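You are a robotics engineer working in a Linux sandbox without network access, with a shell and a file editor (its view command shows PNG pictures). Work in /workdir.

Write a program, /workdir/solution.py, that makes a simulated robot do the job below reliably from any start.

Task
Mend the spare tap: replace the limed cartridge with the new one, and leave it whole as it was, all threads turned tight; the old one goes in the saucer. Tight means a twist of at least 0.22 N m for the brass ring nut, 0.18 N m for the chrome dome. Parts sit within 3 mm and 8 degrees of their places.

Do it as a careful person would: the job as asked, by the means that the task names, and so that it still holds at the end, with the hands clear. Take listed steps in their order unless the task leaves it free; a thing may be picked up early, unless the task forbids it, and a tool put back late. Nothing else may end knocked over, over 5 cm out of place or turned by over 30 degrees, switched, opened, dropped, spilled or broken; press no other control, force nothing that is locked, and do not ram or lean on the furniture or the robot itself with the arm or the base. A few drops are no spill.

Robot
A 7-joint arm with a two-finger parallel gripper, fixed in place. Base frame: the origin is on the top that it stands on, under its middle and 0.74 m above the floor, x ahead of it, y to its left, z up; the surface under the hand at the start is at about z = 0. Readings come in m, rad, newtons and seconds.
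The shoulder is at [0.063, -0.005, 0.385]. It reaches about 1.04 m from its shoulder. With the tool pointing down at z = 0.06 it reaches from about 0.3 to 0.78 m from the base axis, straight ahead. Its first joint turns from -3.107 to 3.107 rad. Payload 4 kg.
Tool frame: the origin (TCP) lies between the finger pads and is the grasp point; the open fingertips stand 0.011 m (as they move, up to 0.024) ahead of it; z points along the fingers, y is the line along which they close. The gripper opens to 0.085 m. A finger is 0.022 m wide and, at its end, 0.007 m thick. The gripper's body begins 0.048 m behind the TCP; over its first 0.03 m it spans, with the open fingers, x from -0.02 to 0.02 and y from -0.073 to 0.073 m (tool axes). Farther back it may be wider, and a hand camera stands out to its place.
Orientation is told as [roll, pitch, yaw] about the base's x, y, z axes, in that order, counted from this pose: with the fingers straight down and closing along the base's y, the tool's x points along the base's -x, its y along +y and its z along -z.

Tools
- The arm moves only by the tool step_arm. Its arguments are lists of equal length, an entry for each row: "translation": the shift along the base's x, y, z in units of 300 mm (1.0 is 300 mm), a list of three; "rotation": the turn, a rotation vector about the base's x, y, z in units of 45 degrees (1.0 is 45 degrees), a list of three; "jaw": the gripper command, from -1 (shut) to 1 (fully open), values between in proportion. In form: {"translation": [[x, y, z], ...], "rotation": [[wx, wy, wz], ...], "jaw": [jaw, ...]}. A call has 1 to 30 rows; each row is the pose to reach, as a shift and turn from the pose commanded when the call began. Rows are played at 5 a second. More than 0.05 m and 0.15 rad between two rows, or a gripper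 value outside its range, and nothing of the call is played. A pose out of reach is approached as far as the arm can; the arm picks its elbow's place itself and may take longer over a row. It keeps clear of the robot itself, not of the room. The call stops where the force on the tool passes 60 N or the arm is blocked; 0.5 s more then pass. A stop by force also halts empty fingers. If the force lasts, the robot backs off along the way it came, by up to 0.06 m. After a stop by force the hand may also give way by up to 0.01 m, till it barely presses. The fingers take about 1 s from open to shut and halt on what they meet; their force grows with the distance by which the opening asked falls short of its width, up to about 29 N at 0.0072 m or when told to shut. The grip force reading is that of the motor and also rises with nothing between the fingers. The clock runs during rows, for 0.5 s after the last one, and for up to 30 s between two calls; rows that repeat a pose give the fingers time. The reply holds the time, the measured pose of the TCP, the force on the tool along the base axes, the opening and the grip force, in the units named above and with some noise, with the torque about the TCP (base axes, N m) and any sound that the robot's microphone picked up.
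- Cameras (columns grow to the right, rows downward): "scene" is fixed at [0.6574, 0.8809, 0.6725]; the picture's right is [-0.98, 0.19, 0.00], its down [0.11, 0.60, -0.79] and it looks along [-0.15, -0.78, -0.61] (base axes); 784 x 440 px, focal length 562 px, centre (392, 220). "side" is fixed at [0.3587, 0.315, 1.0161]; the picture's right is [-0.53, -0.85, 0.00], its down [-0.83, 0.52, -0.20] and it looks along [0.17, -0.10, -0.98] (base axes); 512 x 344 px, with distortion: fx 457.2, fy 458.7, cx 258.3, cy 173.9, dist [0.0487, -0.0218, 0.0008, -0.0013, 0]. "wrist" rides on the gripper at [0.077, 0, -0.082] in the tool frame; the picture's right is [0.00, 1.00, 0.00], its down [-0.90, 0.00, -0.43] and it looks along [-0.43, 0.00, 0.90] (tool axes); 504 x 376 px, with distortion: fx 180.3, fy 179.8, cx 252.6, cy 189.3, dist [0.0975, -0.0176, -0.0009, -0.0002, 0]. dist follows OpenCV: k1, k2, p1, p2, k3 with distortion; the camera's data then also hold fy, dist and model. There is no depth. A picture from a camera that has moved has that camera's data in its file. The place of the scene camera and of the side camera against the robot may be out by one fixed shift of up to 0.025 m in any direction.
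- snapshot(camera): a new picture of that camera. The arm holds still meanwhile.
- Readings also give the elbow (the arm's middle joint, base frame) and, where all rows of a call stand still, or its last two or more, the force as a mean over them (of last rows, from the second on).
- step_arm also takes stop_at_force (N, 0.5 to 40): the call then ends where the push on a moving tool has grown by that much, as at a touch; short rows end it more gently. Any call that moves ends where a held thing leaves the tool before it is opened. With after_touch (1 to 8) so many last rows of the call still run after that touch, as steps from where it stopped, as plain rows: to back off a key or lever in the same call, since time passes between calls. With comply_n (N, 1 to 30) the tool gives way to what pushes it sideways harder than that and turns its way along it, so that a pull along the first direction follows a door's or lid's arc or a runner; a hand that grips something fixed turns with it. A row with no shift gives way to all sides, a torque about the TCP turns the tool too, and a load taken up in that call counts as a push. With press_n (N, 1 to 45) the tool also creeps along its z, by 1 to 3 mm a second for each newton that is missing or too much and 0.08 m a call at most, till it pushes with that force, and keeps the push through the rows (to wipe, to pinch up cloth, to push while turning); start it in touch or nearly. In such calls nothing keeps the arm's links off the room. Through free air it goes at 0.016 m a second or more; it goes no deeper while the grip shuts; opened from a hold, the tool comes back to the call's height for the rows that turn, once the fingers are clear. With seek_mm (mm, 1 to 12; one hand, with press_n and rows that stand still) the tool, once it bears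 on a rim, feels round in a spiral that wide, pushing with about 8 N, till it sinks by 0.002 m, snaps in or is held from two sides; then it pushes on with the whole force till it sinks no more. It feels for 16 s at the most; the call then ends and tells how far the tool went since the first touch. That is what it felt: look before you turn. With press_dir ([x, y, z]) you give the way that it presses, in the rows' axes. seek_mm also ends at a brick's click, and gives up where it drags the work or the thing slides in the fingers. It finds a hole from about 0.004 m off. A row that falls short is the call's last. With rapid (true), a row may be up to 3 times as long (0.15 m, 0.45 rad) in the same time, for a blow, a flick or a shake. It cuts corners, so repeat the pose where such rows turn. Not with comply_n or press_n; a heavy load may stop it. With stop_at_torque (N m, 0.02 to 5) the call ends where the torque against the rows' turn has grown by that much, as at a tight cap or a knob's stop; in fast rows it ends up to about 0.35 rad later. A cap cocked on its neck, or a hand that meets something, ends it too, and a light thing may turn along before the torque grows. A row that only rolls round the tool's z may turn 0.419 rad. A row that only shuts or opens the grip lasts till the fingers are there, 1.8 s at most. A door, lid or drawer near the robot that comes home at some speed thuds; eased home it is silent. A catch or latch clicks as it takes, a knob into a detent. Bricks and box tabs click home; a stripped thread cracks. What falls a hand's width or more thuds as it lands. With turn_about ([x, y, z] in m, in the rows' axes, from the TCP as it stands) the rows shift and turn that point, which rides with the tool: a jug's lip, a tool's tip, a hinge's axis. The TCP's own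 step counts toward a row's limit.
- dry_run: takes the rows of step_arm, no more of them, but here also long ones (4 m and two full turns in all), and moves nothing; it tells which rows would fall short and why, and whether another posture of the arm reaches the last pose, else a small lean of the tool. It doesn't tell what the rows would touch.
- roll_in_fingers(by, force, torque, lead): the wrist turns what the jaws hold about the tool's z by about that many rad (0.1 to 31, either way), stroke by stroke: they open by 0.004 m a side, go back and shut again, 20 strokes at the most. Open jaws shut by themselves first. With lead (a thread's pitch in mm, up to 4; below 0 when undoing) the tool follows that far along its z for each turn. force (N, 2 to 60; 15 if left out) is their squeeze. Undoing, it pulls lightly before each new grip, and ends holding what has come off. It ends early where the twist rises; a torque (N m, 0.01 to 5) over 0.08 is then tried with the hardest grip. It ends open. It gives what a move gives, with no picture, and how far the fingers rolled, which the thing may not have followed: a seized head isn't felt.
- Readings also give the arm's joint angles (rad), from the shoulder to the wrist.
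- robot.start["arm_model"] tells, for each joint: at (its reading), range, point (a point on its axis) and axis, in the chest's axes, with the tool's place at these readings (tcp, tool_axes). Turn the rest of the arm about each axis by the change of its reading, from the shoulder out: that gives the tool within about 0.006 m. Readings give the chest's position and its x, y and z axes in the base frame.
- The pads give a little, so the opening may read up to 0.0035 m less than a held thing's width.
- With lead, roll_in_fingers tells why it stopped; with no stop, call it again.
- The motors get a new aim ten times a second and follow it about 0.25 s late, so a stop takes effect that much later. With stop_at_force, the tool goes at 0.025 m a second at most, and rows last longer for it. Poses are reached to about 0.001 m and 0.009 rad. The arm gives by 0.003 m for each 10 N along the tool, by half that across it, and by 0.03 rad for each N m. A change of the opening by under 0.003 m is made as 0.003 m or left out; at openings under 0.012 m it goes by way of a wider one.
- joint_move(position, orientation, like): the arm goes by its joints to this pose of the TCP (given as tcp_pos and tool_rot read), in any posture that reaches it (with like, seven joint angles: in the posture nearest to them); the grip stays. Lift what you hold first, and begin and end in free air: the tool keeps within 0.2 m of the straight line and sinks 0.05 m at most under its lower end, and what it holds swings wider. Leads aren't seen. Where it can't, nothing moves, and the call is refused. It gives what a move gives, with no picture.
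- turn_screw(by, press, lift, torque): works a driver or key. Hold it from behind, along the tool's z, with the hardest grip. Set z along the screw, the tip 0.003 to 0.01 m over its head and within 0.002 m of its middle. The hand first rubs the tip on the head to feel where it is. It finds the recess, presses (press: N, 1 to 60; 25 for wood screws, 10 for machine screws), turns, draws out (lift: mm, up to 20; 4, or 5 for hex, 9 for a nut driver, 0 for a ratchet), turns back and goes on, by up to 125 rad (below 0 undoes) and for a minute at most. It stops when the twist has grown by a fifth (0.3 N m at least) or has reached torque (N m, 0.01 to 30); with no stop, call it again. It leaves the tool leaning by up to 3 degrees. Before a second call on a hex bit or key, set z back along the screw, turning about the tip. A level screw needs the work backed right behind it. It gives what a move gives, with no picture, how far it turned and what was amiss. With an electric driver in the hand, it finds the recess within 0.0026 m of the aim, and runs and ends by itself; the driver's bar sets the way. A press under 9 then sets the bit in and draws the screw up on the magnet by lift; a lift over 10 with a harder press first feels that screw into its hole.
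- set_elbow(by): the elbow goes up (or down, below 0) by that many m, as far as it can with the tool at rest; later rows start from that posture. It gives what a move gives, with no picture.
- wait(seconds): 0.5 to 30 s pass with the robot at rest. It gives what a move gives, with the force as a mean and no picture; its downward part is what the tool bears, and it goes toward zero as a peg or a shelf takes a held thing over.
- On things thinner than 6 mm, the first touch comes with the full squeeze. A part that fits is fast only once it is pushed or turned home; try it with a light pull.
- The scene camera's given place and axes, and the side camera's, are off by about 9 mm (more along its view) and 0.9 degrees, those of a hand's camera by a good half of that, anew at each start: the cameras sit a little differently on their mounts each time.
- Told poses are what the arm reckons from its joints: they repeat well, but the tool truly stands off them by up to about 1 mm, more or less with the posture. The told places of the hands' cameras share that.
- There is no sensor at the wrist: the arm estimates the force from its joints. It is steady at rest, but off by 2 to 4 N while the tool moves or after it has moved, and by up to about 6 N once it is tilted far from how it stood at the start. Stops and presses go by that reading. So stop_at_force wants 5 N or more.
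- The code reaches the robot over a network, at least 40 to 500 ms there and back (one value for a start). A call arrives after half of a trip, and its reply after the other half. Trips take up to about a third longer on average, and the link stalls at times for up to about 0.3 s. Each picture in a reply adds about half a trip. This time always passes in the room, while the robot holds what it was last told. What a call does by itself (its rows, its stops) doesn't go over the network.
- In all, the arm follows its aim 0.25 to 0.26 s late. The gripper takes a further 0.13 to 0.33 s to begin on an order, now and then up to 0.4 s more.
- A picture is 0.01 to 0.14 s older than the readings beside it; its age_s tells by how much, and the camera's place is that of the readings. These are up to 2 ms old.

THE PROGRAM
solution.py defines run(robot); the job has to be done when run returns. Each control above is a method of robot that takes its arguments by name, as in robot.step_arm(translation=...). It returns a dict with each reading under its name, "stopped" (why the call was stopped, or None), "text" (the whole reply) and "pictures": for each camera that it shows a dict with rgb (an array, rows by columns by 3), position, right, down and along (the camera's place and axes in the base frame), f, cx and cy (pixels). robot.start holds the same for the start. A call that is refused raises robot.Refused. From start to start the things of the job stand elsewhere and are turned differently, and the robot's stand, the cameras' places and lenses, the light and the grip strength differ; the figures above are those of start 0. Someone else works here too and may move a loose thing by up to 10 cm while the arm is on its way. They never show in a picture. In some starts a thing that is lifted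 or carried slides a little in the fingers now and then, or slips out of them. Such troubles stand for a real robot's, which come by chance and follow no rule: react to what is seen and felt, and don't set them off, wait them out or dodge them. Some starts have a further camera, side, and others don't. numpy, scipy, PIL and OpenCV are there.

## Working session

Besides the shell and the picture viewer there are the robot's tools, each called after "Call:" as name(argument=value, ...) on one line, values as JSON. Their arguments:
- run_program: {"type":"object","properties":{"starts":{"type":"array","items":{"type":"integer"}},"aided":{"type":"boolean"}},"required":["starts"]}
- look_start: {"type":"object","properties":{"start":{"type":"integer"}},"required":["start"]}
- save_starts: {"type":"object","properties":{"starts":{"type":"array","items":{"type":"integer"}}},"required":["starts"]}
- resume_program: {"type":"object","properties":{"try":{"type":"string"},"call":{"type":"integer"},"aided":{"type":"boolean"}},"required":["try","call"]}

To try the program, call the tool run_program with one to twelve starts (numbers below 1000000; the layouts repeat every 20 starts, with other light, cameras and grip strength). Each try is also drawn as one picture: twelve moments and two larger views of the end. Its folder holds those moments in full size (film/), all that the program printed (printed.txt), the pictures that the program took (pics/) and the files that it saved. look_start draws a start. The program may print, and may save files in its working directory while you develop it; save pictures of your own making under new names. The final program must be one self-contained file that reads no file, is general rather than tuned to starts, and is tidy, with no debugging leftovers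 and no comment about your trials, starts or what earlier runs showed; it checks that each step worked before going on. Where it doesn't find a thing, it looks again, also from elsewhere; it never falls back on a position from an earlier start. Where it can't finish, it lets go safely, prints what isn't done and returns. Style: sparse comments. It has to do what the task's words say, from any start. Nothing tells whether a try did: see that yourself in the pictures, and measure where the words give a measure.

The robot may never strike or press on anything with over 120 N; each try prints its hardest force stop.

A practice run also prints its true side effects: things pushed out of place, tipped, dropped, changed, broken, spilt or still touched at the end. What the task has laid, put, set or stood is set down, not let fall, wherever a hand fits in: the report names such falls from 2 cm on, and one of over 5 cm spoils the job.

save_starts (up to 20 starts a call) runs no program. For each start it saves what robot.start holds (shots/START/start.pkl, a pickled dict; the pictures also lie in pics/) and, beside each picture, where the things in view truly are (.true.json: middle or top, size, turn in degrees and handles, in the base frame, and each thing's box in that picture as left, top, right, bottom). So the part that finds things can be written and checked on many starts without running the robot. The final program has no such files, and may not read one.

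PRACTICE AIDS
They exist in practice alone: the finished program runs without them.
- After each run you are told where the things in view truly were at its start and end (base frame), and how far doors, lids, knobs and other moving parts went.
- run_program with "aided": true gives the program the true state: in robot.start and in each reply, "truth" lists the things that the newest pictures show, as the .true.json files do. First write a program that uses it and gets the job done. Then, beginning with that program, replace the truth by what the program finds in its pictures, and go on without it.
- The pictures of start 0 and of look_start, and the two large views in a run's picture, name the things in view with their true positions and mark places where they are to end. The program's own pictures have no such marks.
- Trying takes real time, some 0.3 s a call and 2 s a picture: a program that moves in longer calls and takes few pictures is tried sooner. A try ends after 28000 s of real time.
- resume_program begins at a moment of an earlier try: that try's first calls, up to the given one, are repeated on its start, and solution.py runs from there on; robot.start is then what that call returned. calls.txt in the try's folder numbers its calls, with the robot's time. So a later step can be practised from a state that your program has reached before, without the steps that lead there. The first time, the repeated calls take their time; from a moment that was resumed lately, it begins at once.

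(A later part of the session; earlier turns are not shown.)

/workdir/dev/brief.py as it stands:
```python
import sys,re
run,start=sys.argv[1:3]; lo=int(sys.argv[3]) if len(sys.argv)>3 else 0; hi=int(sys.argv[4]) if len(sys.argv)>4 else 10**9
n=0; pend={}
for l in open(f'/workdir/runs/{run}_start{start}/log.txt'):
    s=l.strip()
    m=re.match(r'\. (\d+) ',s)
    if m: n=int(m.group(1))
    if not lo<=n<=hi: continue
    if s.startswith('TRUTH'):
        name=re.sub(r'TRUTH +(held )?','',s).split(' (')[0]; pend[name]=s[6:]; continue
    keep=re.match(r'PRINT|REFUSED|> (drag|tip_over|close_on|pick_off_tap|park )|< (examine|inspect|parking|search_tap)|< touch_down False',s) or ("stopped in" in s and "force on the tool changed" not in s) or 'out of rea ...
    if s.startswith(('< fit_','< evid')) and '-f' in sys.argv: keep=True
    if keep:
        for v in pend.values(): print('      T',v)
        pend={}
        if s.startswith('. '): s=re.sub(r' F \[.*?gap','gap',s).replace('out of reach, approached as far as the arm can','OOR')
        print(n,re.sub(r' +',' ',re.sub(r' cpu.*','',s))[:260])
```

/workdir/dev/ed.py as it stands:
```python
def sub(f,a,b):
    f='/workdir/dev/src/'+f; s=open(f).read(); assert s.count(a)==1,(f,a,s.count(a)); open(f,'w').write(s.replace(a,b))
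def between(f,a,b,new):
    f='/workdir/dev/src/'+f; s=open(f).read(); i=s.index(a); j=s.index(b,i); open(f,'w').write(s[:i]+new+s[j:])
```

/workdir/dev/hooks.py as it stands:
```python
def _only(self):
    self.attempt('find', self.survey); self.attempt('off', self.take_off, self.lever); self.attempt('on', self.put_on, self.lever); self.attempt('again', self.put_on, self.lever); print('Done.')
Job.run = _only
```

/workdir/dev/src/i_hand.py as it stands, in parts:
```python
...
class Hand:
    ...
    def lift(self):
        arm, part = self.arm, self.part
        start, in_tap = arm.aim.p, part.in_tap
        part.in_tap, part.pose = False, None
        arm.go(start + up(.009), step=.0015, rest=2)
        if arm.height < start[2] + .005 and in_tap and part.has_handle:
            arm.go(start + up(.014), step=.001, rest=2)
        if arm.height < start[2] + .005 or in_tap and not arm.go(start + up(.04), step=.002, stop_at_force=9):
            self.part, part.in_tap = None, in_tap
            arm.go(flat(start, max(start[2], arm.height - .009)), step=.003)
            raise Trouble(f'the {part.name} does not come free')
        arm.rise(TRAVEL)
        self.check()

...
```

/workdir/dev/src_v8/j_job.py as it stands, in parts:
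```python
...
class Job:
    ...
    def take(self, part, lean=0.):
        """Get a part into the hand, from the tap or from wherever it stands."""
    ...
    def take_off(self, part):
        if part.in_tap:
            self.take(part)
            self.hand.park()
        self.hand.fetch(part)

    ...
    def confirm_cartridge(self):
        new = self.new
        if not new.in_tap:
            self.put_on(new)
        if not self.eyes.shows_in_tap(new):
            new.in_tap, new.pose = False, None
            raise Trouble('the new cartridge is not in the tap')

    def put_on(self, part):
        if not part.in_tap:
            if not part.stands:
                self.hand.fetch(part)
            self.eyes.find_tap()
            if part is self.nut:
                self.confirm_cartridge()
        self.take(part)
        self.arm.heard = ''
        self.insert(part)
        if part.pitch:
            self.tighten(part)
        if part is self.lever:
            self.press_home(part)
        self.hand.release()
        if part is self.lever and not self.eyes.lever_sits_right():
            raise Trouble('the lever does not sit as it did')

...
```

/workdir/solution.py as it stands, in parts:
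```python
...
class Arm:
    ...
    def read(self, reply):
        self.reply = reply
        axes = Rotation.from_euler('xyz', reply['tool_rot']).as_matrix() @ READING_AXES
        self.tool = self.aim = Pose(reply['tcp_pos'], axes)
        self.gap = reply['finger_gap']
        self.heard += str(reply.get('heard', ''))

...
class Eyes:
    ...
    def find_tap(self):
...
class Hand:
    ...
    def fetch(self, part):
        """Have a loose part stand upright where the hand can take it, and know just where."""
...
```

```bash
cd /workdir; for s in 166 167 168; do grep -n "> lift" -A 6 runs/046_start$s/log.txt | grep "step_arm" | grep -E "pop|-1[0-9]\.[0-9]\]" | sed 's/q7.*el -\?[0-9.]*//' | cut -c1-170; echo; done; awk '/> put_on/{n++} n>=2' runs/046_start168/log.txt | grep -v "^ *pic" | sed 's/q7.*el -\?[0-9.]*//' | cut -c1-200 | head -120
```

```text
111-    . 67 step_arm  t 136.8 [0.5129, 0.153, 0.1876] F [-1.3, 3.1, -0.7] Tz 0.02 gap 0.042  heard: pop
440-    . 239 step_arm  t 597.9 [0.5135, 0.1536, 0.1809] F [4.1, 3.4, -13.1] Tz 0.02 gap 0.042  
442-    . 240 step_arm  t 600.5 [0.5134, 0.1535, 0.1943] F [-1.6, 2.9, -0.9] Tz 0.07 gap 0.042  heard: pop

112-    . 68 step_arm  t 126.5 [0.4704, 0.2394, 0.1883] F [-1.0, -1.8, -1.9] Tz -0.04 gap 0.0422  heard: pop
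244-    . 123 step_arm  t 208.5 [0.4697, 0.2383, 0.1808] F [-0.8, -0.3, -15.3] Tz 0.02 gap 0.0422  
246-    . 124 step_arm  t 211.1 [0.4702, 0.2383, 0.1943] F [0.2, -2.1, -0.3] Tz -0.01 gap 0.0422  heard: pop

110-    . 66 step_arm  t 134.0 [0.4898, 0.291, 0.1879] F [-0.9, -1.0, -0.4] Tz 0.07 gap 0.042  heard: pop
247-    . 125 step_arm  t 245.1 [0.4907, 0.2911, 0.1813] F [1.7, 1.0, -11.6] Tz 0.11 gap 0.042  
249-    . 126 step_arm  t 247.8 [0.4908, 0.2912, 0.1947] F [-0.7, -1.3, -1.6] Tz 0.08 gap 0.042  heard: pop

 > put_on ( lever)
  > take ( lever)
   > find_tap ()
    > fit_board ( P(0.5101 0.2946 0.0000 y8.7 t0) 0.0100)
     . 116 step_arm  t 231.3 [0.4327, 0.2521, 0.2401] F [-2.4, -1.3, -0.9] Tz -0.11 gap 0.0672  
     . 117 step_arm  t 232.4 [0.4522, 0.2556, 0.2396] F [0.2, 0.6, 0.1] Tz 0.01 gap 0.0668  
    < fit_board (P(0.5102 0.2948 0.0000 y8.8 t0) [0.1177 0.2664 0.4096 0.4522]) cpu 0.1
   < find_tap P(0.4905 0.2914 0.0000 y8.8 t0) cpu 0.1
   > grasp ( lever G(0.4905 0.2914 0.1810 h0.15 l0.00 o0.067 b0.00))
    > close_on ( lever G(0.4905 0.2914 0.1810 h0.15 l0.00 o0.067 b0.00) 0.0380)
     . 119 step_arm  t 234.6 [0.4906, 0.2913, 0.2349] F [-0.9, -0.4, 1.1] Tz 0.02 gap 0.0668  
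     . 120 step_arm {'stop_at_force': 8.0} t 236.2 [0.4903, 0.2913, 0.219] F [-3.1, -1.3, -0.2] Tz 0.02 gap 0.0668  
     . 121 step_arm {'stop_at_force': 6.0} t 238.6 [0.4904, 0.2907, 0.1812] F [-1.0, -2.4, 1.2] Tz 0.02 gap 0.0668  
     . 122 step_arm  t 239.7 [0.4905, 0.2924, 0.1811] F [-0.1, -0.3, 0.5] Tz 0.02 gap 0.0668  
     . 123 step_arm  t 240.8 [0.4907, 0.2913, 0.1812] F [-1.1, -1.5, 0.9] Tz 0.1 gap 0.0668  
     . 124 step_arm  t 243.0 [0.4907, 0.2912, 0.1813] F [-1.6, -1.4, 0.7] Tz 0.11 gap 0.042  
   > lift ()
    . 125 step_arm  t 245.1 [0.4907, 0.2911, 0.1813] F [1.7, 1.0, -11.6] Tz 0.11 gap 0.042  
    TRUTH held chrome lever ([0.528, 0.297, 0.171], -171.0, 17)
    . 126 step_arm  t 247.8 [0.4908, 0.2912, 0.1947] F [-0.7, -1.3, -1.6] Tz 0.08 gap 0.042  heard: pop
    TRUTH held chrome lever ([0.528, 0.296, 0.197], -171.0, 17)
    . 127 step_arm {'stop_at_force': 9} t 251.3 [0.4908, 0.2909, 0.2209] F [-0.8, -2.0, -1.4] Tz 0.02 gap 0.042  
    TRUTH held chrome lever ([0.528, 0.297, 0.211], -171.0, 17)
    . 128 step_arm  t 252.5 [0.4913, 0.2909, 0.2346] F [-0.9, -0.6, -0.5] Tz 0.16 gap 0.042  
  > insert ( lever)
   > bring ( [0.4905 0.2914 0.157 ] 0.1516 0.0000 0.0400)
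    > see_foot ()
     fit (0.9227 P(0.4911 0.2908 0.2052 y8.8 t0))
     fit (0.9558 P(0.4911 0.2908 0.2052 y10.5 t0))
    < see_foot 0.2052 cpu 0.1
    TRUTH held chrome lever ([0.528, 0.296, 0.202], -173.0, 17)
    . 130 step_arm  t 254.0 [0.4908, 0.2915, 0.2259] F [-1.3, -1.6, -0.7] Tz 0.11 gap 0.042  
   < bring 0.1864 cpu 0.1
   TRUTH held chrome lever ([0.528, 0.296, 0.169], -173.0, 17)
   . 131 step_arm {'stop_at_force': 6.0} t 256.4 [0.4907, 0.2914, 0.1928] F [-0.8, -1.5, 3.7] Tz 0.21 gap 0.042  stopped in row 2: the force on the tool changed by as much as was asked; the commanded 
   . 132 step_arm {'stop_at_force': 6.0} t 257.6 [0.4907, 0.2914, 0.1925] F [-1.1, -2.1, 3.2] Tz 0.23 gap 0.042  stopped in row 1: the force on the tool changed by as much as was asked; the commanded 
   > see_foot ()
    fit (0.8897 P(0.4906 0.2914 0.1623 y8.8 t0))
    fit (0.9851 P(0.4906 0.2914 0.1623 y8.6 t0))
   < see_foot 0.1623 cpu 0.1
  > press_home ( lever)
   > grip_afresh ( 0.1830)
    TRUTH held chrome lever ([0.528, 0.297, 0.169], -171.0, 17)
    . 134 step_arm  t 260.0 [0.4907, 0.2914, 0.1926] F [-0.7, -2.0, 3.4] Tz 0.18 gap 0.06  
    . 135 step_arm  t 261.1 [0.4901, 0.2913, 0.1828] F [-1.8, -0.1, 1.4] Tz 0.14 gap 0.06  
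    . 136 step_arm  t 263.3 [0.4904, 0.2915, 0.1831] F [-0.9, -1.5, 0.8] Tz 0.15 gap 0.042  
   TRUTH held chrome lever ([0.527, 0.297, 0.167], -171.0, 16)
   . 137 step_arm {'stop_at_force': 35} t 264.9 [0.4901, 0.2918, 0.1804] F [-9.5, -7.2, 23.0] Tz 0.09 gap 0.042  
   TRUTH held chrome lever ([0.528, 0.297, 0.175], -171.0, 15)
   . 138 step_arm  t 268.0 [0.491, 0.2917, 0.1873] F [-0.9, -2.5, -1.1] Tz 0.03 gap 0.042  
   TRUTH held chrome lever ([0.527, 0.297, 0.168], -171.0, 15)
   . 139 step_arm {'stop_at_force': 35} t 269.7 [0.4901, 0.2916, 0.1799] F [-8.9, -6.1, 20.9] Tz 0.0 gap 0.042  
   TRUTH held chrome lever ([0.529, 0.297, 0.175], -171.0, 14)
   . 140 step_arm  t 272.8 [0.4916, 0.2917, 0.1871] F [0.2, -1.6, -1.1] Tz -0.13 gap 0.042  
   TRUTH held chrome lever ([0.527, 0.297, 0.168], -171.0, 14)
   . 141 step_arm {'stop_at_force': 35} t 274.5 [0.49, 0.2917, 0.1793] F [-9.4, -5.3, 21.4] Tz -0.02 gap 0.042  
   TRUTH held chrome lever ([0.528, 0.297, 0.176], -171.0, 13)
   . 142 step_arm  t 277.7 [0.4906, 0.2917, 0.1867] F [-1.7, -1.4, -0.8] Tz 0.03 gap 0.042  
 PRINT again: the lever does not snap on
 > let_go ()
  TRUTH  chrome lever ([0.528, 0.297, 0.168], -171.0, 19)
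  . 143 step_arm  t 279.4 [0.4905, 0.2918, 0.1868] F [-1.7, -1.5, 0.4] Tz 0.03 gap 0.0576  
  . 144 step_arm  t 280.7 [0.4906, 0.2919, 0.1898] F [-1.7, -1.1, 1.5] Tz 0.08 gap 0.0576  
  . 145 step_arm  t 282.0 [0.4907, 0.291, 0.2352] F [-1.3, -0.9, 0.2] Tz 0.1 gap 0.0576  
  . 146 step_arm  t 283.6 [0.4903, 0.2916, 0.3308] F [-1.6, -0.5, 1.6] Tz 0.05 gap 0.0576  
  . 147 joint_move  t 285.7 [0.4906, 0.2913, 0.3298] F [-1.5, -0.1, -0.4] Tz 0.08 gap 0.0576  
 > put_on ( lever)
  > take ( lever)
   > find_tap ()
    > fit_board ( P(0.5102 0.2948 0.0000 y8.8 t0) 0.0100)
     . 148 step_arm  t 287.1 [0.4522, 0.2564, 0.3302] F [-0.1, 0.7, 0.9] Tz 0.0 gap 0.0576  
     . 149 step_arm {'stop_at_force': 8.0} t 291.6 [0.4518, 0.256, 0.2406] F [-3.2, -0.5, -0.6] Tz 0.06 gap 0.0576  
    < fit_board (P(0.5098 0.2945 0.0000 y8.7 t0) [0.1236 0.258  0.4142 0.4539]) cpu 0.1
   < find_tap P(0.4902 0.2911 0.0000 y8.7 t0) cpu 0.1
   > grasp ( lever G(0.4902 0.2911 0.1810 h0.15 l0.00 o0.067 b0.00))
    > close_on ( lever G(0.4902 0.2911 0.1810 h0.15 l0.00 o0.067 b0.00) 0.0380)
     . 151 step_arm  t 293.7 [0.4907, 0.2915, 0.2345] F [0.0, -2.1, -1.2] Tz 0.2 gap 0.0668  
     . 152 step_arm {'stop_at_force': 8.0} t 295.3 [0.4902, 0.2914, 0.2192] F [-0.7, -2.0, -0.9] Tz 0.01 gap 0.0668  
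     . 153 step_arm {'stop_at_force': 6.0} t 297.8 [0.4902, 0.291, 0.181] F [-0.4, -1.0, -0.7] Tz 0.08 gap 0.0668  
     . 154 step_arm  t 299.7 [0.4903, 0.2914, 0.1815] F [-0.7, -1.1, 0.0] Tz 0.1 gap 0.042  
   > lift ()
    TRUTH held chrome lever ([0.528, 0.297, 0.174], -171.0, 19)
    . 155 step_arm  t 301.8 [0.4907, 0.2916, 0.1881] F [0.0, -0.6, -3.0] Tz -0.17 gap 0.042  
    TRUTH held chrome lever ([0.528, 0.297, 0.208], -171.0, 19)
    . 156 step_arm {'stop_at_force': 9} t 306.1 [0.4907, 0.2915, 0.2211] F [0.0, -0.5, -1.1] Tz -0.04 gap 0.042  
    TRUTH held chrome lever ([0.528, 0.297, 0.222], -171.0, 19)
    . 157 step_arm  t 307.3 [0.4906, 0.2915, 0.2354] F [-2.8, -0.9, 1.3] Tz -0.03 gap 0.042  
  > insert ( lever)
   > bring ( [0.4902 0.2911 0.157 ] 0.1506 0.0000 0.0400)
    > see_foot ()
     fit (0.8001 P(0.4905 0.2916 0.2175 y8.7 t0))
     fit (0.8725 P(0.4905 0.2916 0.2175 y10.7 t0))
    < see_foot 0.2175 cpu 0.1
    TRUTH held chrome lever ([0.528, 0.296, 0.202], -173.0, 19)
    . 159 step_arm  t 308.8 [0.4901, 0.2918, 0.2156] F [-2.4, -0.6, -1.5] Tz 0.0 gap 0.042  
    . 160 step_arm  t 310.0 [0.4903, 0.2907, 0.2148] F [-1.6, -0.7, -1.1] Tz 0.07 gap 0.042  
   < bring 0.1750 cpu 0.1
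   TRUTH held chrome lever ([0.528, 0.295, 0.168], -173.0, 19)
   . 161 step_arm {'stop_at_force': 6.0} t 312.5 [0.4904, 0.2906, 0.1817] F [-0.4, 0.7, -1.1] Tz 0.14 gap 0.042  stopped in row 2: the force on the tool changed by as much as was asked; the commanded 
   . 162 step_arm {'stop_at_force': 6.0} t 313.7 [0.4904, 0.2906, 0.1817] F [-0.9, 0.5, -0.3] Tz 0.13 gap 0.042  stopped in row 1: the force on the tool changed by as much as was asked; the commanded 
   > see_foot ()
    fit (0.8711 P(0.4904 0.2907 0.1637 y8.7 t0))
    fit (0.9345 P(0.4904 0.2907 0.1637 y8.8 t0))
   < see_foot 0.1637 cpu 0.1
  > press_home ( lever)
   > grip_afresh ( 0.1830)
    TRUTH held chrome lever ([0.528, 0.296, 0.167], -171.0, 21)
    . 164 step_arm  t 315.8 [0.4904, 0.2905, 0.1818] F [-0.7, 0.3, -0.5] Tz 0.07 gap 0.0596  
    . 165 step_arm  t 317.0 [0.4905, 0.2907, 0.1829] F [-1.4, -0.5, 0.1] Tz 0.04 gap 0.0596  
    . 166 step_arm  t 319.1 [0.4905, 0.2907, 0.183] F [-1.7, -0.7, 0.7] Tz 0.05 gap 0.042  
   . 167 step_arm {'stop_at_force': 35} t 320.6 [0.4901, 0.2908, 0.1805] F [-10.0, -4.2, 24.1] Tz 0.0 gap 0.042  
   TRUTH held chrome lever ([0.528, 0.296, 0.172], -171.0, 20)
   . 168 step_arm  t 323.8 [0.4908, 0.2903, 0.1867] F [-0.4, -1.3, -1.2] Tz 0.05 gap 0.042  
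   TRUTH held chrome lever ([0.528, 0.297, 0.166], -171.0, 20)
   . 169 step_arm {'stop_at_force': 35} t 325.5 [0.4902, 0.2906, 0.1804] F [-9.3, -5.2, 23.1] Tz -0.01 gap 0.042  
   TRUTH held chrome lever ([0.528, 0.297, 0.172], -171.0, 20)
   . 170 step_arm  t 328.6 [0.4907, 0.291, 0.1868] F [0.1, -0.4, -2.0] Tz 0.04 gap 0.042  
   TRUTH held chrome lever ([0.528, 0.297, 0.166], -171.0, 19)
   . 171 step_arm {'stop_at_force': 35} t 330.4 [0.49, 0.2912, 0.18] F [-7.5, -5.1, 23.9] Tz 0.05 gap 0.042  
   TRUTH held chrome lever ([0.528, 0.296, 0.172], -171.0, 19)
```

```bash
cd /workdir; cat > /tmp/e.py <<'EOF'
exec(open('dev/ed.py').read())
sub('j_job.py', """        if not part.in_tap:
            if not part.stands:
                self.hand.fetch(part)
            self.eyes.find_tap()
            if part is self.nut:
                self.confirm_cartridge()
        self.take(part)
""", """        \"\"\"A part that a failed attempt has left on the tap may sit askew, so it is stood on the table first.\"\"\"
        if part.in_tap or not part.stands:
            self.take_off(part)
        self.eyes.find_tap()
        if part is self.nut:
            self.confirm_cartridge()
        self.take(part)
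""")
EOF
python3 /tmp/e.py; dev/build.sh; sed -i 's/arm.go(start + up(.009), step=.0015, rest=2)/arm.go(start + up(.007), step=.0015, rest=2)/' solution.py; python3 dev/brief.py 046 168 140 400 | cut -c1-200 | tail -50; for s in 166 167; do grep -B1 "heard: pop" runs/046_start$s/log.txt | grep TRUTH; done
```

```text
1745 solution.py
      T held chrome lever ([0.528, 0.297, 0.176], -171.0, 13)
142 PRINT again: the lever does not snap on
      T  chrome lever ([0.528, 0.297, 0.168], -171.0, 19)
149 > close_on ( lever G(0.4902 0.2911 0.1810 h0.15 l0.00 o0.067 b0.00) 0.0380)
      T held chrome lever ([0.528, 0.296, 0.172], -171.0, 19)
172 PRINT again: the lever does not snap on
      T  chrome lever ([0.528, 0.297, 0.166], -171.0, 24)
179 > close_on ( lever G(0.4904 0.2910 0.1810 h0.15 l0.00 o0.067 b0.00) 0.0380)
      T held chrome lever ([0.528, 0.297, 0.167], -172.0, 29)
206 PRINT again: the lever does not snap on
      T  chrome lever ([0.528, 0.297, 0.161], -172.0, 33)
213 > close_on ( lever G(0.4900 0.2908 0.1810 h0.16 l0.00 o0.067 b0.00) 0.0380)
      T held chrome lever ([0.528, 0.297, 0.166], -171.0, 33)
237 PRINT again: the lever does not snap on
      T  chrome lever ([0.556, 0.301, 0.14], -170.0, 36)
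244 > close_on ( lever G(0.4901 0.2910 0.1810 h0.15 l0.00 o0.067 b0.00) 0.0380)
253 PRINT again: the fingers did not close on the lever
271 < search_tap P(0.5178 0.2942 0.1493 y9.2 t37)
271 > pick_off_tap ( lever P(0.5178 0.2942 0.1493 y9.2 t37))
271 > close_on ( lever G(0.5268 0.2961 0.1840 h0.16 l0.00 o0.085 b0.00) 0.0380)
      T held chrome lever ([0.556, 0.3, 0.191], -170.0, 36)
279 > park ()
279 < parking ([0.4704 0.4511 0. ] 0.8363)
      T  chrome lever ([0.491, 0.47, 0.016], -145.0, 0)
297 < examine (lever)
301 < inspect True
307 < inspect True
307 > close_on ( lever G(0.4616 0.4490 0.0240 h0.62 l0.00 o0.067 b0.00) 0.0380)
      T held chrome lever ([0.526, 0.296, 0.174], -172.0, 0)
335 PRINT Done.
    TRUTH held chrome lever ([0.533, 0.183, 0.18], -124.0, 0)
    TRUTH held chrome lever ([0.533, 0.183, 0.186], -123.0, 0)
    TRUTH held chrome lever ([0.489, 0.27, 0.18], -122.0, 0)
    TRUTH held chrome lever ([0.49, 0.27, 0.187], -121.0, 0)
```

Call:
run_program(starts=[168,169,170,171,172,173], aided=true)

```text
start 168: the program ran to its end; ended at 961 s after 366 calls; force stops 0; side effects: none; picture: runs/047_start168/film.png
truly, at the start (base frame, m): spare tap body middle [0.536, 0.298, 0.067], turned -171.0 degrees; new cartridge middle [0.432, 0.084, 0.033], turned -134.0 degrees; chrome dome middle [0.49, 0.291, 0.137], turned -171.0 degrees; chrome lever middle [0.526, 0.296, 0.173], turned -171.0 degrees; scrap top [0.818, 0.402, 0.005], turned -160.0 degrees; spare tap leaflet middle [0.713, 0.025, 0.133], turned -126.0 degrees
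truly, at the end (base frame, m): spare tap body middle [0.536, 0.298, 0.067], turned -171.0 degrees; new cartridge middle [0.432, 0.084, 0.033], turned -134.0 degrees; chrome dome middle [0.489, 0.291, 0.137], turned -171.0 degrees; chrome lever middle [0.525, 0.297, 0.173], turned -171.0 degrees; scrap top [0.818, 0.402, 0.005], turned -160.0 degrees; spare tap leaflet middle [0.713, 0.025, 0.133], turned -126.0 degrees
again: the move was stopped (left the tool)
Done.
t 961.0 calls 366 pics 62

start 169: the program ran to its end; ended at 327 s after 173 calls; force stops 0; side effects: none; picture: runs/047_start169/film.png
truly, at the start (base frame, m): spare tap body middle [0.524, 0.342, 0.067], turned -157.0 degrees; new cartridge middle [0.393, 0.127, 0.033], turned -119.0 degrees; chrome dome middle [0.481, 0.324, 0.137], turned -157.0 degrees; chrome lever middle [0.515, 0.338, 0.173], turned -157.0 degrees; scrap top [0.748, 0.484, 0.005], turned -130.0 degrees; spare tap leaflet middle [0.583, -0.008, 0.133], turned -130.0 degrees
truly, at the end (base frame, m): spare tap body middle [0.524, 0.342, 0.067], turned -157.0 degrees; new cartridge middle [0.393, 0.127, 0.033], turned -119.0 degrees; chrome dome middle [0.481, 0.324, 0.137], turned -157.0 degrees; chrome lever middle [0.514, 0.338, 0.173], turned -157.0 degrees; scrap top [0.748, 0.484, 0.005], turned -130.0 degrees; spare tap leaflet middle [0.583, -0.008, 0.133], turned -130.0 degrees; saucer middle [0.748, 0.484, 0.011], turned -130.0 degrees
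Done.
t 326.4 calls 173 pics 38

start 170: the program ran to its end; ended at 366 s after 179 calls; force stops 0; side effects: none; picture: runs/047_start170/film.png
truly, at the start (base frame, m): spare tap body middle [0.588, 0.194, 0.067], turned -139.0 degrees; new cartridge middle [0.432, 0.098, 0.033], turned -145.0 degrees; chrome dome middle [0.553, 0.164, 0.137], turned -139.0 degrees; chrome lever middle [0.58, 0.187, 0.173], turned -139.0 degrees; scrap top [0.815, 0.447, 0.005], turned -146.0 degrees
truly, at the end (base frame, m): spare tap body middle [0.588, 0.194, 0.067], turned -139.0 degrees; new cartridge middle [0.432, 0.098, 0.033], turned -145.0 degrees; chrome dome middle [0.553, 0.163, 0.137], turned -139.0 degrees; chrome lever middle [0.58, 0.187, 0.173], turned -138.0 degrees; scrap top [0.815, 0.447, 0.005], turned -146.0 degrees; spare tap leaflet middle [0.724, -0.001, 0.133], turned -139.0 degrees
Done.
t 365.3 calls 179 pics 37

start 171: the program ran to its end; ended at 312 s after 175 calls; force stops 0; side effects: none; picture: runs/047_start171/film.png
truly, at the start (base frame, m): spare tap body middle [0.519, 0.233, 0.067], turned -123.0 degrees; new cartridge middle [0.357, 0.097, 0.033], turned -123.0 degrees; chrome dome middle [0.493, 0.194, 0.137], turned -123.0 degrees; chrome lever middle [0.513, 0.225, 0.173], turned -123.0 degrees; scrap top [0.721, 0.369, 0.005], turned -153.0 degrees
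truly, at the end (base frame, m): spare tap body middle [0.518, 0.233, 0.067], turned -123.0 degrees; new cartridge middle [0.357, 0.097, 0.033], turned -123.0 degrees; chrome dome middle [0.493, 0.194, 0.137], turned -123.0 degrees; chrome lever middle [0.513, 0.224, 0.173], turned -123.0 degrees; scrap top [0.721, 0.369, 0.005], turned -153.0 degrees; spare tap leaflet middle [0.597, -0.045, 0.133], turned -129.0 degrees; saucer middle [0.721, 0.369, 0.011], turned -153.0 degrees
Done.
t 311.4 calls 175 pics 37

start 172: the program ran to its end; ended at 293 s after 165 calls; force stops 0; side effects: none; picture: runs/047_start172/film.png
truly, at the start (base frame, m): spare tap body middle [0.622, 0.269, 0.067], turned 158.0 degrees; new cartridge middle [0.455, 0.068, 0.033], turned -134.0 degrees; chrome dome middle [0.579, 0.287, 0.137], turned 158.0 degrees; chrome lever middle [0.612, 0.273, 0.173], turned 158.0 degrees; scrap top [0.776, 0.401, 0.005], turned -140.0 degrees
truly, at the end (base frame, m): spare tap body middle [0.621, 0.269, 0.067], turned 158.0 degrees; new cartridge middle [0.455, 0.068, 0.033], turned -134.0 degrees; chrome dome middle [0.578, 0.287, 0.137], turned 158.0 degrees; chrome lever middle [0.612, 0.273, 0.173], turned 159.0 degrees; scrap top [0.776, 0.401, 0.005], turned -140.0 degrees; saucer middle [0.776, 0.401, 0.011], turned -140.0 degrees; spare tap leaflet middle [0.752, -0.035, 0.133], turned -133.0 degrees
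Done.
t 292.7 calls 165 pics 37

start 173: the program ran to its end; ended at 285 s after 177 calls; force stops 0; side effects: none; picture: runs/047_start173/film.png
truly, at the start (base frame, m): spare tap body middle [0.583, 0.227, 0.067], turned -126.0 degrees; new cartridge middle [0.41, 0.093, 0.033], turned -128.0 degrees; chrome dome middle [0.556, 0.189, 0.137], turned -126.0 degrees; chrome lever middle [0.577, 0.219, 0.173], turned -126.0 degrees; scrap top [0.776, 0.39, 0.005], turned -129.0 degrees
truly, at the end (base frame, m): spare tap body middle [0.583, 0.227, 0.067], turned -126.0 degrees; new cartridge middle [0.41, 0.093, 0.033], turned -128.0 degrees; chrome dome middle [0.555, 0.189, 0.137], turned -126.0 degrees; chrome lever middle [0.577, 0.218, 0.173], turned -126.0 degrees; scrap top [0.776, 0.39, 0.005], turned -129.0 degrees; spare tap leaflet middle [0.736, 0.06, 0.133], turned -132.0 degrees; saucer middle [0.776, 0.39, 0.011], turned -129.0 degrees
Done.
t 285.3 calls 177 pics 37
```

```bash
cd /workdir; cp dev/hooks_plain.py dev/hooks.py; cp -r dev/src dev/src_v9; dev/build.sh clean; python3 dev/unused.py; awk 'length>120' solution.py | wc -l; grep -n "truth\|open(\|pickle\|print(" solution.py; cat dev/src/a_geo.py dev/src/b_shape.py dev/src/c_view.py
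```

```text
1651 solution.py
unused ['_', '__call__', '__init__']
0
1626:                print(f'{name}: {trouble}')
1644:            print('Not done:', '; '.join(name for name, *_ in plan))
1647:            print('Done.')
"""Swap the cartridge of the spare tap: lever, dome and nut come off, and go back on tight."""
import itertools
from contextlib import suppress
from typing import NamedTuple

import cv2
import numpy as np
from scipy.optimize import least_squares
from scipy.spatial.transform import Rotation

PI = np.pi
SHOULDER = np.array([.063, 0., .385])
CAMERA_IN_TOOL = np.array([.077, 0., -.082])
CAMERA_AXES = Rotation.from_matrix([[0, -.903, -.43], [1, 0, 0], [0, -.43, .903]]).as_matrix()
HAND_ROW = 222
WRIST_TO_TCP, TCP_TO_TIPS, WRIST_RANGE, WIDE_OPEN = .31, .024, 3.2, .085
BODY_BALLS = np.array([[.077, 0, -.082, .035], [0, 0, -.07, .03], [0, 0, -.12, .045], [0, 0, -.2, .055],
                       [0, 0, -.31, .08]])
TRAVEL, CLEAR, LOOKOUT = .235, .33, .43
READING_AXES = np.diag([-1., 1., -1.])
POINTING_DOWN = np.diag([1., -1., -1.])


def up(z):
    return np.array([0., 0., z])


def way(angle):
    return np.stack([np.cos(angle), np.sin(angle), 0. * angle], -1)


def flat(p, z=0.):
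    return np.array([p[0], p[1], z])


def wrap(angle):
    return (angle + PI) % (2 * PI) - PI


def norm(v):
    return np.linalg.norm(v, axis=-1)


def bearing(v):
    return np.arctan2(v[..., 1], v[..., 0])


def azimuth(p):
    return bearing(p - SHOULDER)


def turned(rotvec):
    return Rotation.from_rotvec(rotvec).as_matrix()


def yawed(angle):
    return turned(up(angle))


def attitude(heading, lean=0., bank=0.):
    """Tool axes with the camera towards heading; the fingers lean that way and bank to the left of it."""
    return Rotation.from_euler('ZXY', [heading, bank, -lean]).as_matrix() @ POINTING_DOWN


def best(found):
    return max(found, key=lambda one: one[0])


def ranked(found):
    return sorted(found, key=lambda one: -one[0])


def lattice(*axes):
    return np.stack(np.meshgrid(*axes, indexing='ij'), -1).reshape(-1, len(axes))


def steps(half, step):
    n = int(round(half / step))
    return np.arange(-n, n + 1) * step


class Pose:
    """Place of a thing's foot and its axes; x points the way of the spout when it is built in."""

    def __init__(self, p, axes=0.):
        self.p = np.array(p, float)
        self.axes = yawed(axes) if np.ndim(axes) == 0 else axes

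    def __call__(self, points):
        return np.asarray(points) @ self.axes.T + self.p

    def local(self, points):
        return (np.asarray(points) - self.p) @ self.axes

    @property
    def yaw(self):
        return bearing(self.axes[:, 0])

    @property
    def tilt(self):
        return np.arccos(np.clip(self.axes[2, 2], -1, 1))


class Lathe:
    """A turned solid, from its section: (radius, height) in mm and whether that corner shows as a line."""

    def __init__(self, *corners):
        section = np.array(corners)[:, :2] / 1000
        ahead = np.roll(section, -1, 0) - section
        normals = np.stack([ahead[:, 1], -ahead[:, 0]], 1) / norm(ahead)[:, None]
        angles = np.arange(48) * PI / 24

        def spin(pair, offset=0.):
            return pair[0] * way(angles + offset) + up(pair[1])

        rows = []
        for i, corner in enumerate(section):
            if corner[0] > 0:
                rows.append((spin(corner), way(angles + PI / 2), spin(normals[i - 1]), spin(normals[i]), corners[i][2]))
            count = int(np.ceil(norm(ahead[i]) / .003)) if normals[i, 0] > .3 else 0
            for k in range(count):
                rows.append((spin(corner + ahead[i] * (k + .5) / count), spin(ahead[i] / norm(ahead[i])),
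                             spin(normals[i], -PI / 48), spin(normals[i], PI / 48), 0))
        self.edges = [np.concatenate([np.broadcast_to(row[k], (48, 3)) for row in rows]) for k in range(5)]
        mask = cv2.fillPoly(np.zeros((900, 400), np.uint8), [np.round(section * 4000).astype(np.int32)], 1)
        self.mask = cv2.erode(mask, np.ones((5, 5), np.uint8)) > 0

    def holds(self, points):
        row = np.clip(points[..., 2] * 4000, 0, 899).astype(int)
        column = np.clip(norm(points[..., :2]) * 4000, 0, 399).astype(int)
        return self.mask[row, column] & (points[..., 2] > .0005)


class Bar:
    """A box, from its middle and half sizes in mm; its x end is raised by the angle rise."""

    def __init__(self, middle, half, rise=0., pitch=.003):
        self.pose = Pose(np.array(middle) / 1000, turned([0., -rise, 0.]))
        self.half = np.array(half) / 1000
        rows = []
        for i, a, b in itertools.product(range(3), (-1, 1), (-1, 1)):
            along, first, second = (self.pose.axes[:, (i + k) % 3] for k in range(3))
            middle = self.pose.p + a * first * self.half[(i + 1) % 3] + b * second * self.half[(i + 2) % 3]
            count = max(1, int(2 * self.half[i] / pitch))
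            for k in range(count):
                point = middle + along * self.half[i] * ((2 * k + 1) / count - 1)
                rows.append((point, along, a * first, b * second, np.ones(3)))
        self.edges = list(np.array(rows).transpose(1, 0, 2))

    def holds(self, points):
        return (abs(self.pose.local(points)) < self.half - .0005).all(-1)


class Shape:
    def __init__(self, *solids):
        self.solids = solids
        self.points, self.tangents, self.left, self.right, sharp = (
            np.concatenate([solid.edges[k] for solid in solids]) for k in range(5))
        self.sharp = sharp[:, 0] > 0
        self.middle = up(self.points[:, 2].max() / 2)

    def lowest(self, pose):
        return pose(self.points)[:, 2].min()

    def resting(self, p, axes):
        """The pose with these axes in which the shape has its middle over p and rests at p's height."""
        return Pose(p - flat(axes @ self.middle, self.lowest(Pose(np.zeros(3), axes))), axes)

    def outline(self, eye):
        """Points and directions of the edges that show from the place eye (in the shape's frame)."""
        sight = eye - self.points
        sight /= norm(sight)[:, None]
        left, right = (sight * self.left).sum(1) > 0, (sight * self.right).sum(1) > 0
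        shown = np.flatnonzero((left != right) | (self.sharp & left))
        path = self.points[shown, None] + sight[shown, None] * np.arange(0, .06, .001)[:, None]
        shown = shown[~np.any([solid.holds(path).any(1) for solid in self.solids], 0)]
        return self.points[shown], self.tangents[shown]


class Part:
    """Heights count from the foot: waist is that of its widest round, grip that of the TCP when it is built in.

    seat is the height of the foot in the tap, width the opening at the grip, and rests are the ways it can lie.
    """

    def __init__(self, name, shape, rests, radius, height, waist, seat, grip, width, pitch=0.):
        self.name, self.shape, self.rests = name, shape, [np.eye(3)] + rests
        self.radius, self.height, self.waist = radius, height, waist
        self.seat, self.grip, self.width, self.pitch = seat, grip, width, pitch
        self.has_handle, self.is_cartridge, self.is_new = name == 'lever', 'cartridge' in name, 'new' in name
        self.in_tap, self.stands = not self.is_new, self.is_new
        self.pose, self.misses, self.threaded = None, 0, 0.


LEVER_SEAT, MARK_HEIGHT = .157, .025
LEVER_HUB = Shape(Lathe((0, 0, 0), (20.5, 0, 1), (20.5, 22, 1), (0, 25, 0)))


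def make_parts():
    lever = Shape(*LEVER_HUB.solids, Bar((54.5, 0, 23), (37.5, 7.5, 3), .13))
    dome = Shape(Lathe((24.5, 0, 1), (26.5, 0, 1), (26.5, 24, 0), (26, 30, 1), (14.8, 37.75, 1), (14.8, 37, 0),
                       (24.5, 27, 0)))
    nut = Shape(Lathe((21, 0, 1), (23.25, 0, 1), (23, 19.5, 1), (13, 19.5, 1), (13, 17, 0), (21, 17, 0)))
    body = Lathe((0, 0, 0), (17, 0, 1), (17, 34.75, 1), (12.25, 34.75, 0), (12.25, 49.75, 1), (0, 49.75, 0))
    cartridge = Shape(body, Bar((0, 0, 57.75), (4.4, 4.4, 8)), Bar((-18.5, 0, 21), (2, 2.5, 9)))
    lying, upturned = turned([0, PI / 2, 0]), turned([0, PI, 0])
    on_side = [turned([0, .14, 0]) @ turned([side, 0, 0]) for side in (PI / 2, -PI / 2)]
    return (Part('lever', lever, [turned([0, PI + .07, 0]), *on_side], .021, .025, .012, LEVER_SEAT, .024, .042),
            Part('dome', dome, [lying, upturned], .0265, .038, .015, .118, .027, .053, .0015),
            Part('nut', nut, [lying, upturned], .024, .0195, .01, .124, .0235, .0475, .0015),
            Part('old cartridge', cartridge, [lying], .0175, .066, .02, .106, .074, .009),
            Part('new cartridge', cartridge, [lying], .0175, .066, .02, .106, .074, .009))


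BOARD = Shape(Bar((0, 0, 46.5), (95, 65, 1), pitch=.005))
SAUCER = Shape(Lathe((0, 0, 0), (40, 0, 0), (61, 22, 1), (40, 5, 0), (0, 5, 0)))


class View:
    """One picture with its camera model; colours count only in the first rows, above the fingers."""

    def __init__(self, picture, shift=np.zeros(3), mount=np.zeros(6), rows=HAND_ROW):
        self.rgb = picture['rgb'].astype(np.float32)
        self.log = np.log(self.rgb + 12)
        self.log[rows:] = np.nan
        self.told = Pose(np.array(picture['position']) - shift, Rotation.from_matrix(
            np.array([picture['right'], picture['down'], picture['along']], float).T).as_matrix())
        self.focal = np.array([picture['f'], picture.get('fy') or picture['f']])
        self.centre = np.array([picture['cx'], picture['cy']]) - .5
        self.dist = np.zeros(5) if picture.get('dist') is None else np.array(picture['dist'])
        self.tensor = None
        self.remount(mount)

    def remount(self, mount):
        self.camera = Pose(self.told(mount[:3]), self.told.axes @ turned(mount[3:6]))

    def tool(self):
        axes = self.told.axes @ CAMERA_AXES.T
        return Pose(self.told.p - axes @ CAMERA_IN_TOOL, axes)

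    def pixel(self, points):
        q = self.camera.local(points)
        depth = np.maximum(q[..., 2], 1e-6)
        x, y = q[..., 0] / depth, q[..., 1] / depth
        k1, k2, p1, p2, k3 = self.dist
        r = np.minimum(x * x + y * y, 3.5)
        gain = 1 + r * (k1 + r * (k2 + r * k3))
        bent = [x * gain + 2 * p1 * x * y + p2 * (r + 2 * x * x), y * gain + p1 * (r + 2 * y * y) + 2 * p2 * x * y]
        return np.clip(np.stack(bent, -1) * self.focal + self.centre, -9000, 9000)

    @staticmethod
    def sample(image, pixels, outside=0.):
        return cv2.remap(image, pixels.astype(np.float32), None, cv2.INTER_LINEAR, borderValue=(outside,) * 4)

    def plan(self, middle, half, step):
        """Log colours on a level square about middle (rows along x), NaN where nothing shows."""
        offsets = steps(half, step)
        points = middle + lattice(offsets, offsets, [0.]).reshape(len(offsets), -1, 3)
        return self.sample(self.log, self.pixel(points), np.nan), points

    def contrast(self, points, tangents):
        """How well the picture shows an edge at each point, running the way of its tangent."""
        if self.tensor is None:
            fine = cv2.GaussianBlur(cv2.resize(self.rgb, None, fx=2, fy=2, interpolation=cv2.INTER_CUBIC), (0, 0), 1.4)
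            level = cv2.GaussianBlur(fine.mean(2), (0, 0), 12)[..., None] + 15
            gx, gy = (cv2.Sobel(fine, -1, *order, scale=.25) / level for order in ((1, 0), (0, 1)))
            self.tensor = np.stack([(gx * gx).mean(2), (gx * gy).mean(2), (gy * gy).mean(2)], -1)
        pixels = self.pixel(points)
        run = self.pixel(points + .001 * tangents) - pixels
        x, y = np.moveaxis(run / (norm(run)[..., None] + 1e-9), -1, 0)
        xx, xy, yy = np.moveaxis(self.sample(self.tensor, 2 * pixels + .5), -1, 0)
        along = np.clip(x * x * xx + 2 * x * y * xy + y * y * yy, 0, None)
        across = np.clip(xx + yy - along, 0, None)
        return np.log1p(np.clip(np.sqrt(across) - np.sqrt(along), 0, None) / .04)
```

```bash
cd /workdir; cat dev/src/d_find.py dev/src/e_fit.py
```

```text
BOARD_END, BOARD_SIDE, BOARD_TOP, BOARD_AHEAD = .095, .065, .0475, .02


def redness(log):
    return log[..., 0] - 2 * log[..., 1] + log[..., 2]


def blueness(log):
    return log[..., 2] - log[..., 0]


def warmth(log):
    return log[..., 0] - log[..., 2]


def mean_over(field, kernel, least=.6):
    """Mean of a field under a sliding mask; NaN where too little of it was seen."""
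    seen = np.isfinite(field)
    kernel = kernel.astype(np.float32) / kernel.sum()
    total, share = (cv2.filter2D(image.astype(np.float32), -1, kernel, borderType=cv2.BORDER_CONSTANT)
                    for image in (np.where(seen, field, 0), seen))
    return np.where(share > least, total / np.maximum(share, 1e-3), np.nan)


def mask_grid(half, step):
    return np.meshgrid(steps(half, step), steps(half, step), indexing='ij')


def peaks(score, points, spacing, count):
    score = np.nan_to_num(score, nan=-9.)
    found = []
    for _ in range(count):
        index = np.unravel_index(score.argmax(), score.shape)
        found.append((float(score[index]), points[index]))
        score = np.where(norm(points - points[index]) < spacing, -9., score)
    return found


def spot_score(field, inner, outer, step):
    """How far a disc stands out from the ring round it, counted on its two weakest sides."""
    x, y = mask_grid(1.5 * outer, step)
    radius, sector = np.hypot(x, y), np.floor(np.arctan2(y, x) * 3 / PI) % 6
    ring = [mean_over(field, (radius > outer) & (radius < 1.5 * outer) & (sector == k)) for k in range(6)]
    ring = np.sort(np.nan_to_num(ring, nan=9.), 0)
    return mean_over(field, radius <= inner) - ring[4]


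def in_reach(points):
    return abs(norm((points - SHOULDER)[..., :2]) - .58) < .42


def find_saucer(view, middle, half):
    log, points = view.plan(flat(middle, .014), half, .005)
    score = spot_score(redness(log), .05, .068, .005)
    return peaks(np.where(in_reach(points), score, np.nan), points, .1, 1)[0]


def find_blue(view, middle, half):
    log, points = view.plan(flat(middle, .025), half, .004)
    blue = blueness(log)
    score = spot_score(blue, .012, .04, .004)
    score = np.minimum(score, 2 * mean_over(blue, np.hypot(*mask_grid(.012, .004)) <= .012))
    return peaks(np.where(in_reach(points), score, np.nan), points, .05, 1)[0]


def oddness(log, step):
    """How far the colours in each spot of a plan stand out from those round about."""
    seen = np.isfinite(log).all(-1)
    log = np.nan_to_num(log - np.median(log[seen], 0))
    log -= cv2.medianBlur(np.clip(128 + 64 * log, 0, 255).astype(np.uint8), 31) / 64 - 2
    odd = np.minimum(abs(log).mean(-1) + abs(warmth(log)), .8)
    return mean_over(np.where(seen, odd, np.nan), np.hypot(*mask_grid(.02, step)) <= .02)


def find_board(view, middle, half, count):
    """Dark oblongs of the board's size on wood, as (score, middle)."""
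    step = .005
    log, points = view.plan(flat(middle, BOARD_TOP), half, step)
    light, warm = log[..., 0] * .5 + log[..., 1] * .5, warmth(log)
    x, y = mask_grid(.14, step)
    scores = []
    for yaw in np.arange(24) * PI / 24:
        u, v = x * np.cos(yaw) + y * np.sin(yaw), y * np.cos(yaw) - x * np.sin(yaw)
        sides = []
        for beyond, span in ((u - BOARD_END, abs(v) < BOARD_SIDE), (-u - BOARD_END, abs(v) < BOARD_SIDE),
                             (v - BOARD_SIDE, abs(u) < BOARD_END), (-v - BOARD_SIDE, abs(u) < BOARD_END)):
            outside, inside = span & (abs(beyond - .011) < .009), span & (abs(beyond + .011) < .009)
            sides.append(np.minimum(mean_over(light, outside) - mean_over(light, inside), .5)
                         + np.minimum(mean_over(warm, outside) - mean_over(warm, inside), .4))
        scores.append(np.min(sides, 0) / 2 + np.mean(sides, 0) / 2)
    scores = np.where(in_reach(points), np.nan_to_num(scores, nan=-9.).max(0), np.nan)
    return [(score, flat(centre)) for score, centre in peaks(scores, points, .08, count)]


def board_sides(view, board):
    """For each side of the board, how much lighter and warmer it is just outside than just inside."""
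    sides = []
    for k, (out, half) in enumerate([(BOARD_END, BOARD_SIDE), (BOARD_SIDE, BOARD_END)] * 2):
        normal, along = way(board.yaw + k * PI / 2), way(board.yaw + (k + 1) * PI / 2)
        points = board.p + up(BOARD_TOP) + out * normal + np.outer(np.linspace(-half, half, 30), along)
        outside, inside = view.sample(view.log, view.pixel([points + .004 * normal, points - .004 * normal]), np.nan)
        step = np.nan_to_num(outside - inside)
        sides.append(np.mean(step[:, :2].mean(1).clip(-.3, .3) + warmth(step).clip(-.2, .2)))
    return np.array(sides)


def shift(direction):
    return np.r_[direction, 0., 0., 0.]


def spin(axis):
    return np.r_[0., 0., 0., axis]


LEVEL = [shift([1, 0, 0]), shift([0, 1, 0])]
TURNING = [spin([0, 0, 1])]
ANY_WAY = np.eye(6), [(0., .002)] * 3 + [(0., .1)] * 3


def match(views, shape, pose, twists, pivot):
    """Edge scores of a shape at a pose moved by each of the twists about the pivot."""
    turns = Rotation.from_rotvec(twists[:, 3:]).as_matrix().transpose(0, 2, 1)
    total = 0.
    for view in views:
        points, tangents = shape.outline(pose.local(view.camera.p))
        points, tangents = pose(points), tangents @ pose.axes.T
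        moved = (points - pivot) @ turns + (pivot + twists[:, None, :3])
        total = total + view.contrast(moved, tangents @ turns).mean(1)
    return total / len(views)


def twisted(pose, twist, pivot):
    centre, turn = pose(pivot), turned(twist[3:])
    return Pose(centre + turn @ (pose.p - centre) + twist[:3], turn @ pose.axes)


def fit(views, shape, pose, freedoms, ranges, pivot=np.zeros(3)):
    """Search a grid of (half, step) along each freedom, then close in. Gives the score and the pose."""
    offsets = lattice(*[steps(*one) for one in ranges])
    near = lattice(*[[0., -1., 1.]] * len(ranges)) * [step for _, step in ranges]
    for scale in (0, .7, .5, .5, .25, .12, .06):
        twists = (near * scale if scale else offsets) @ np.array(freedoms, float)
        scores = np.concatenate([match(views, shape, pose, twists[k:k + 4000], pose(pivot))
                                 for k in range(0, len(twists), 4000)])
        pose = twisted(pose, twists[scores.argmax()], pivot)
    return float(scores.max()), pose


def fit_among(views, shape, poses, twists, freedoms, ranges):
    """Try each pose with each twist, and fit the best few. Gives the score and the pose."""
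    rough = []
    for pose in poses:
        scores = match(views, shape, pose, twists, pose(shape.middle))
        rough.append((scores.max(), twisted(pose, twists[scores.argmax()], shape.middle)))
    few = ranked(rough)[:3 + len(rough) // 40]
    return best(fit(views, shape, pose, freedoms, ranges, shape.middle) for _, pose in few)


def fit_resting(views, part, p):
    """The best of all the ways in which a part can rest near p."""
    found = []
    for rest in part.rests:
        turns = part.has_handle or abs(rest[2, 2]) < .5
        poses = [part.shape.resting(p, yawed(yaw) @ rest) for yaw in np.arange(24 if turns else 1) * PI / 12]
        twists = lattice(steps(.045, .003), steps(.045, .003), [0.], [0.], [0.], steps(.087 * turns, .087))
        found.append(fit_among(views, part.shape, poses, twists, LEVEL + TURNING, [(.003, .0015)] * 2 + [(.09, .03)]))
    return best(found)


def fit_propped(views, lever, p):
    """The best of the ways in which the lever can lie near p with one end raised."""
    angles = lattice(np.arange(36) * PI / 18, [-1.1, -.9, -.7, -.5, -.3, .35, .55, .75], np.arange(4) * PI / 2)
    poses = [lever.shape.resting(p, axes) for axes in Rotation.from_euler('ZYX', angles).as_matrix()]
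    twists = lattice(steps(.052, .004), steps(.052, .004), *[[0.]] * 4)
    return fit_among(views, lever.shape, poses, twists, *ANY_WAY)


def fit_perched(views, part, tap):
    """The best of the ways in which a part can hang on the tap; the lever may also reach over to the spout."""
    places = [[0., 0., .006]] + [[.033, 0., -.003]] * part.has_handle
    tilts = (.3, .55, .85, 1.15) if part.is_cartridge else (.3, .55)
    turns = [np.eye(3)] + [turned(tilt * way(k * PI / 6)) for tilt in tilts for k in range(12)]
    attitudes = [tap.axes @ turn @ yawed(yaw) for turn in turns for yaw in steps(.3 * part.has_handle, .15)]
    middle = part.shape.middle
    poses = [Pose(tap(place) + up(part.seat) + middle - axes @ middle, axes) for place in places for axes in attitudes]
    twists = lattice(steps(.018, .003), steps(.018, .003), steps(.012, .003), *[[0.]] * 3)
    return fit_among(views, part.shape, poses, twists, *ANY_WAY)


def evidence(views, shape, pose):
    """High only where every view shows the shape, and shows it all along its outline."""
    shown = []
    for view in views:
        points, tangents = shape.outline(pose.local(view.camera.p))
        shown.append(view.contrast(pose([points]), tangents @ pose.axes.T))
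    return min(map(np.mean, shown)) + np.mean([np.percentile(one, 25) for one in shown])


def is_blue(view, pose):
    log = view.sample(view.log, view.pixel(pose([up(.035) + .012 * way(np.arange(8) * PI / 4)])))
    return np.nan_to_num(blueness(log)).mean() > .3


def find_mark(view, middle, half=.02):
    """The lever's red and blue mark near middle, as (score, its middle, the yaw of the lever)."""
    step = .0004
    log, points = view.plan(middle, half + .012, step)
    warm = warmth(log)
    warm = np.nan_to_num(warm, nan=0.)
    smooth = cv2.GaussianBlur(warm, (0, 0), .0012 / step)

    def seen_at(offset):
        return cv2.warpAffine(smooth, np.array([[1, 0, -offset[1] / step], [0, 1, -offset[0] / step]]),
                              smooth.shape, borderMode=cv2.BORDER_REPLICATE)

    ring = np.array([seen_at(.011 * way(angle)) for angle in np.arange(8) * PI / 4])
    high, low = ring.max(0), ring.min(0)
    score = np.max([np.minimum(seen_at(.003 * way(angle)) - high, low - seen_at(-.003 * way(angle)))
                    for angle in np.arange(24) * PI / 12], 0)
    score, centre = peaks(np.where(norm(points - middle) < half, score, np.nan), points, 1., 1)[0]
    distance = norm(points - centre)
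    warm = warm - np.median(warm[abs(distance - .0105) < .0015])
    spots = []
    for sign in (1, -1):
        weight = sign * warm * (distance < .009)
        weight = np.clip(weight - .4 * weight.max(), 0, None) + 1e-12
        spots.append((weight[..., None] * points).sum((0, 1)) / weight.sum())
    return score, (spots[0] + spots[1]) / 2, bearing(spots[0] - spots[1]) + PI / 2


def find_key(view, pose):
    """The pose of a standing cartridge turned so that its key lies where the white rib shows."""
    angles = np.arange(120) * PI / 60

    def whiteness(*offsets):
        points = pose.p + up(.03) + .0195 * way(angles[:, None] + offsets)
        log = view.sample(view.log, view.pixel(points))
        return np.nan_to_num(2 * log[..., 2] - log[..., 0]).mean(1)

    score = whiteness(-.06, 0., .06) - np.maximum(whiteness(-.36, -.3), whiteness(.3, .36))
    return Pose(pose.p, angles[score.argmax()] + PI)


def calibrate(views, marks):
    """How the hand camera sits on its mount, from one mark seen in several views.

    Gives the mount, the place under the mark and each view's error in pixels.
    """
    pixels = [view.pixel(mark) for view, mark in zip(views, marks)]
    guess = np.median(marks, 0)

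    def errors(x):
        for view in views:
            view.remount(x[:6])
        seen = [view.pixel([x[6], x[7], guess[2]]) - pixel for view, pixel in zip(views, pixels)]
        return np.r_[np.ravel(seen) / .3, x[:3] / .012, x[3:6] / .015]

    x = least_squares(errors, np.r_[np.zeros(6), guess[:2]], x_scale=.001, loss='soft_l1').x
    return x[:6], flat(x[6:]), .3 * norm(errors(x)[:-6].reshape(-1, 2))
```

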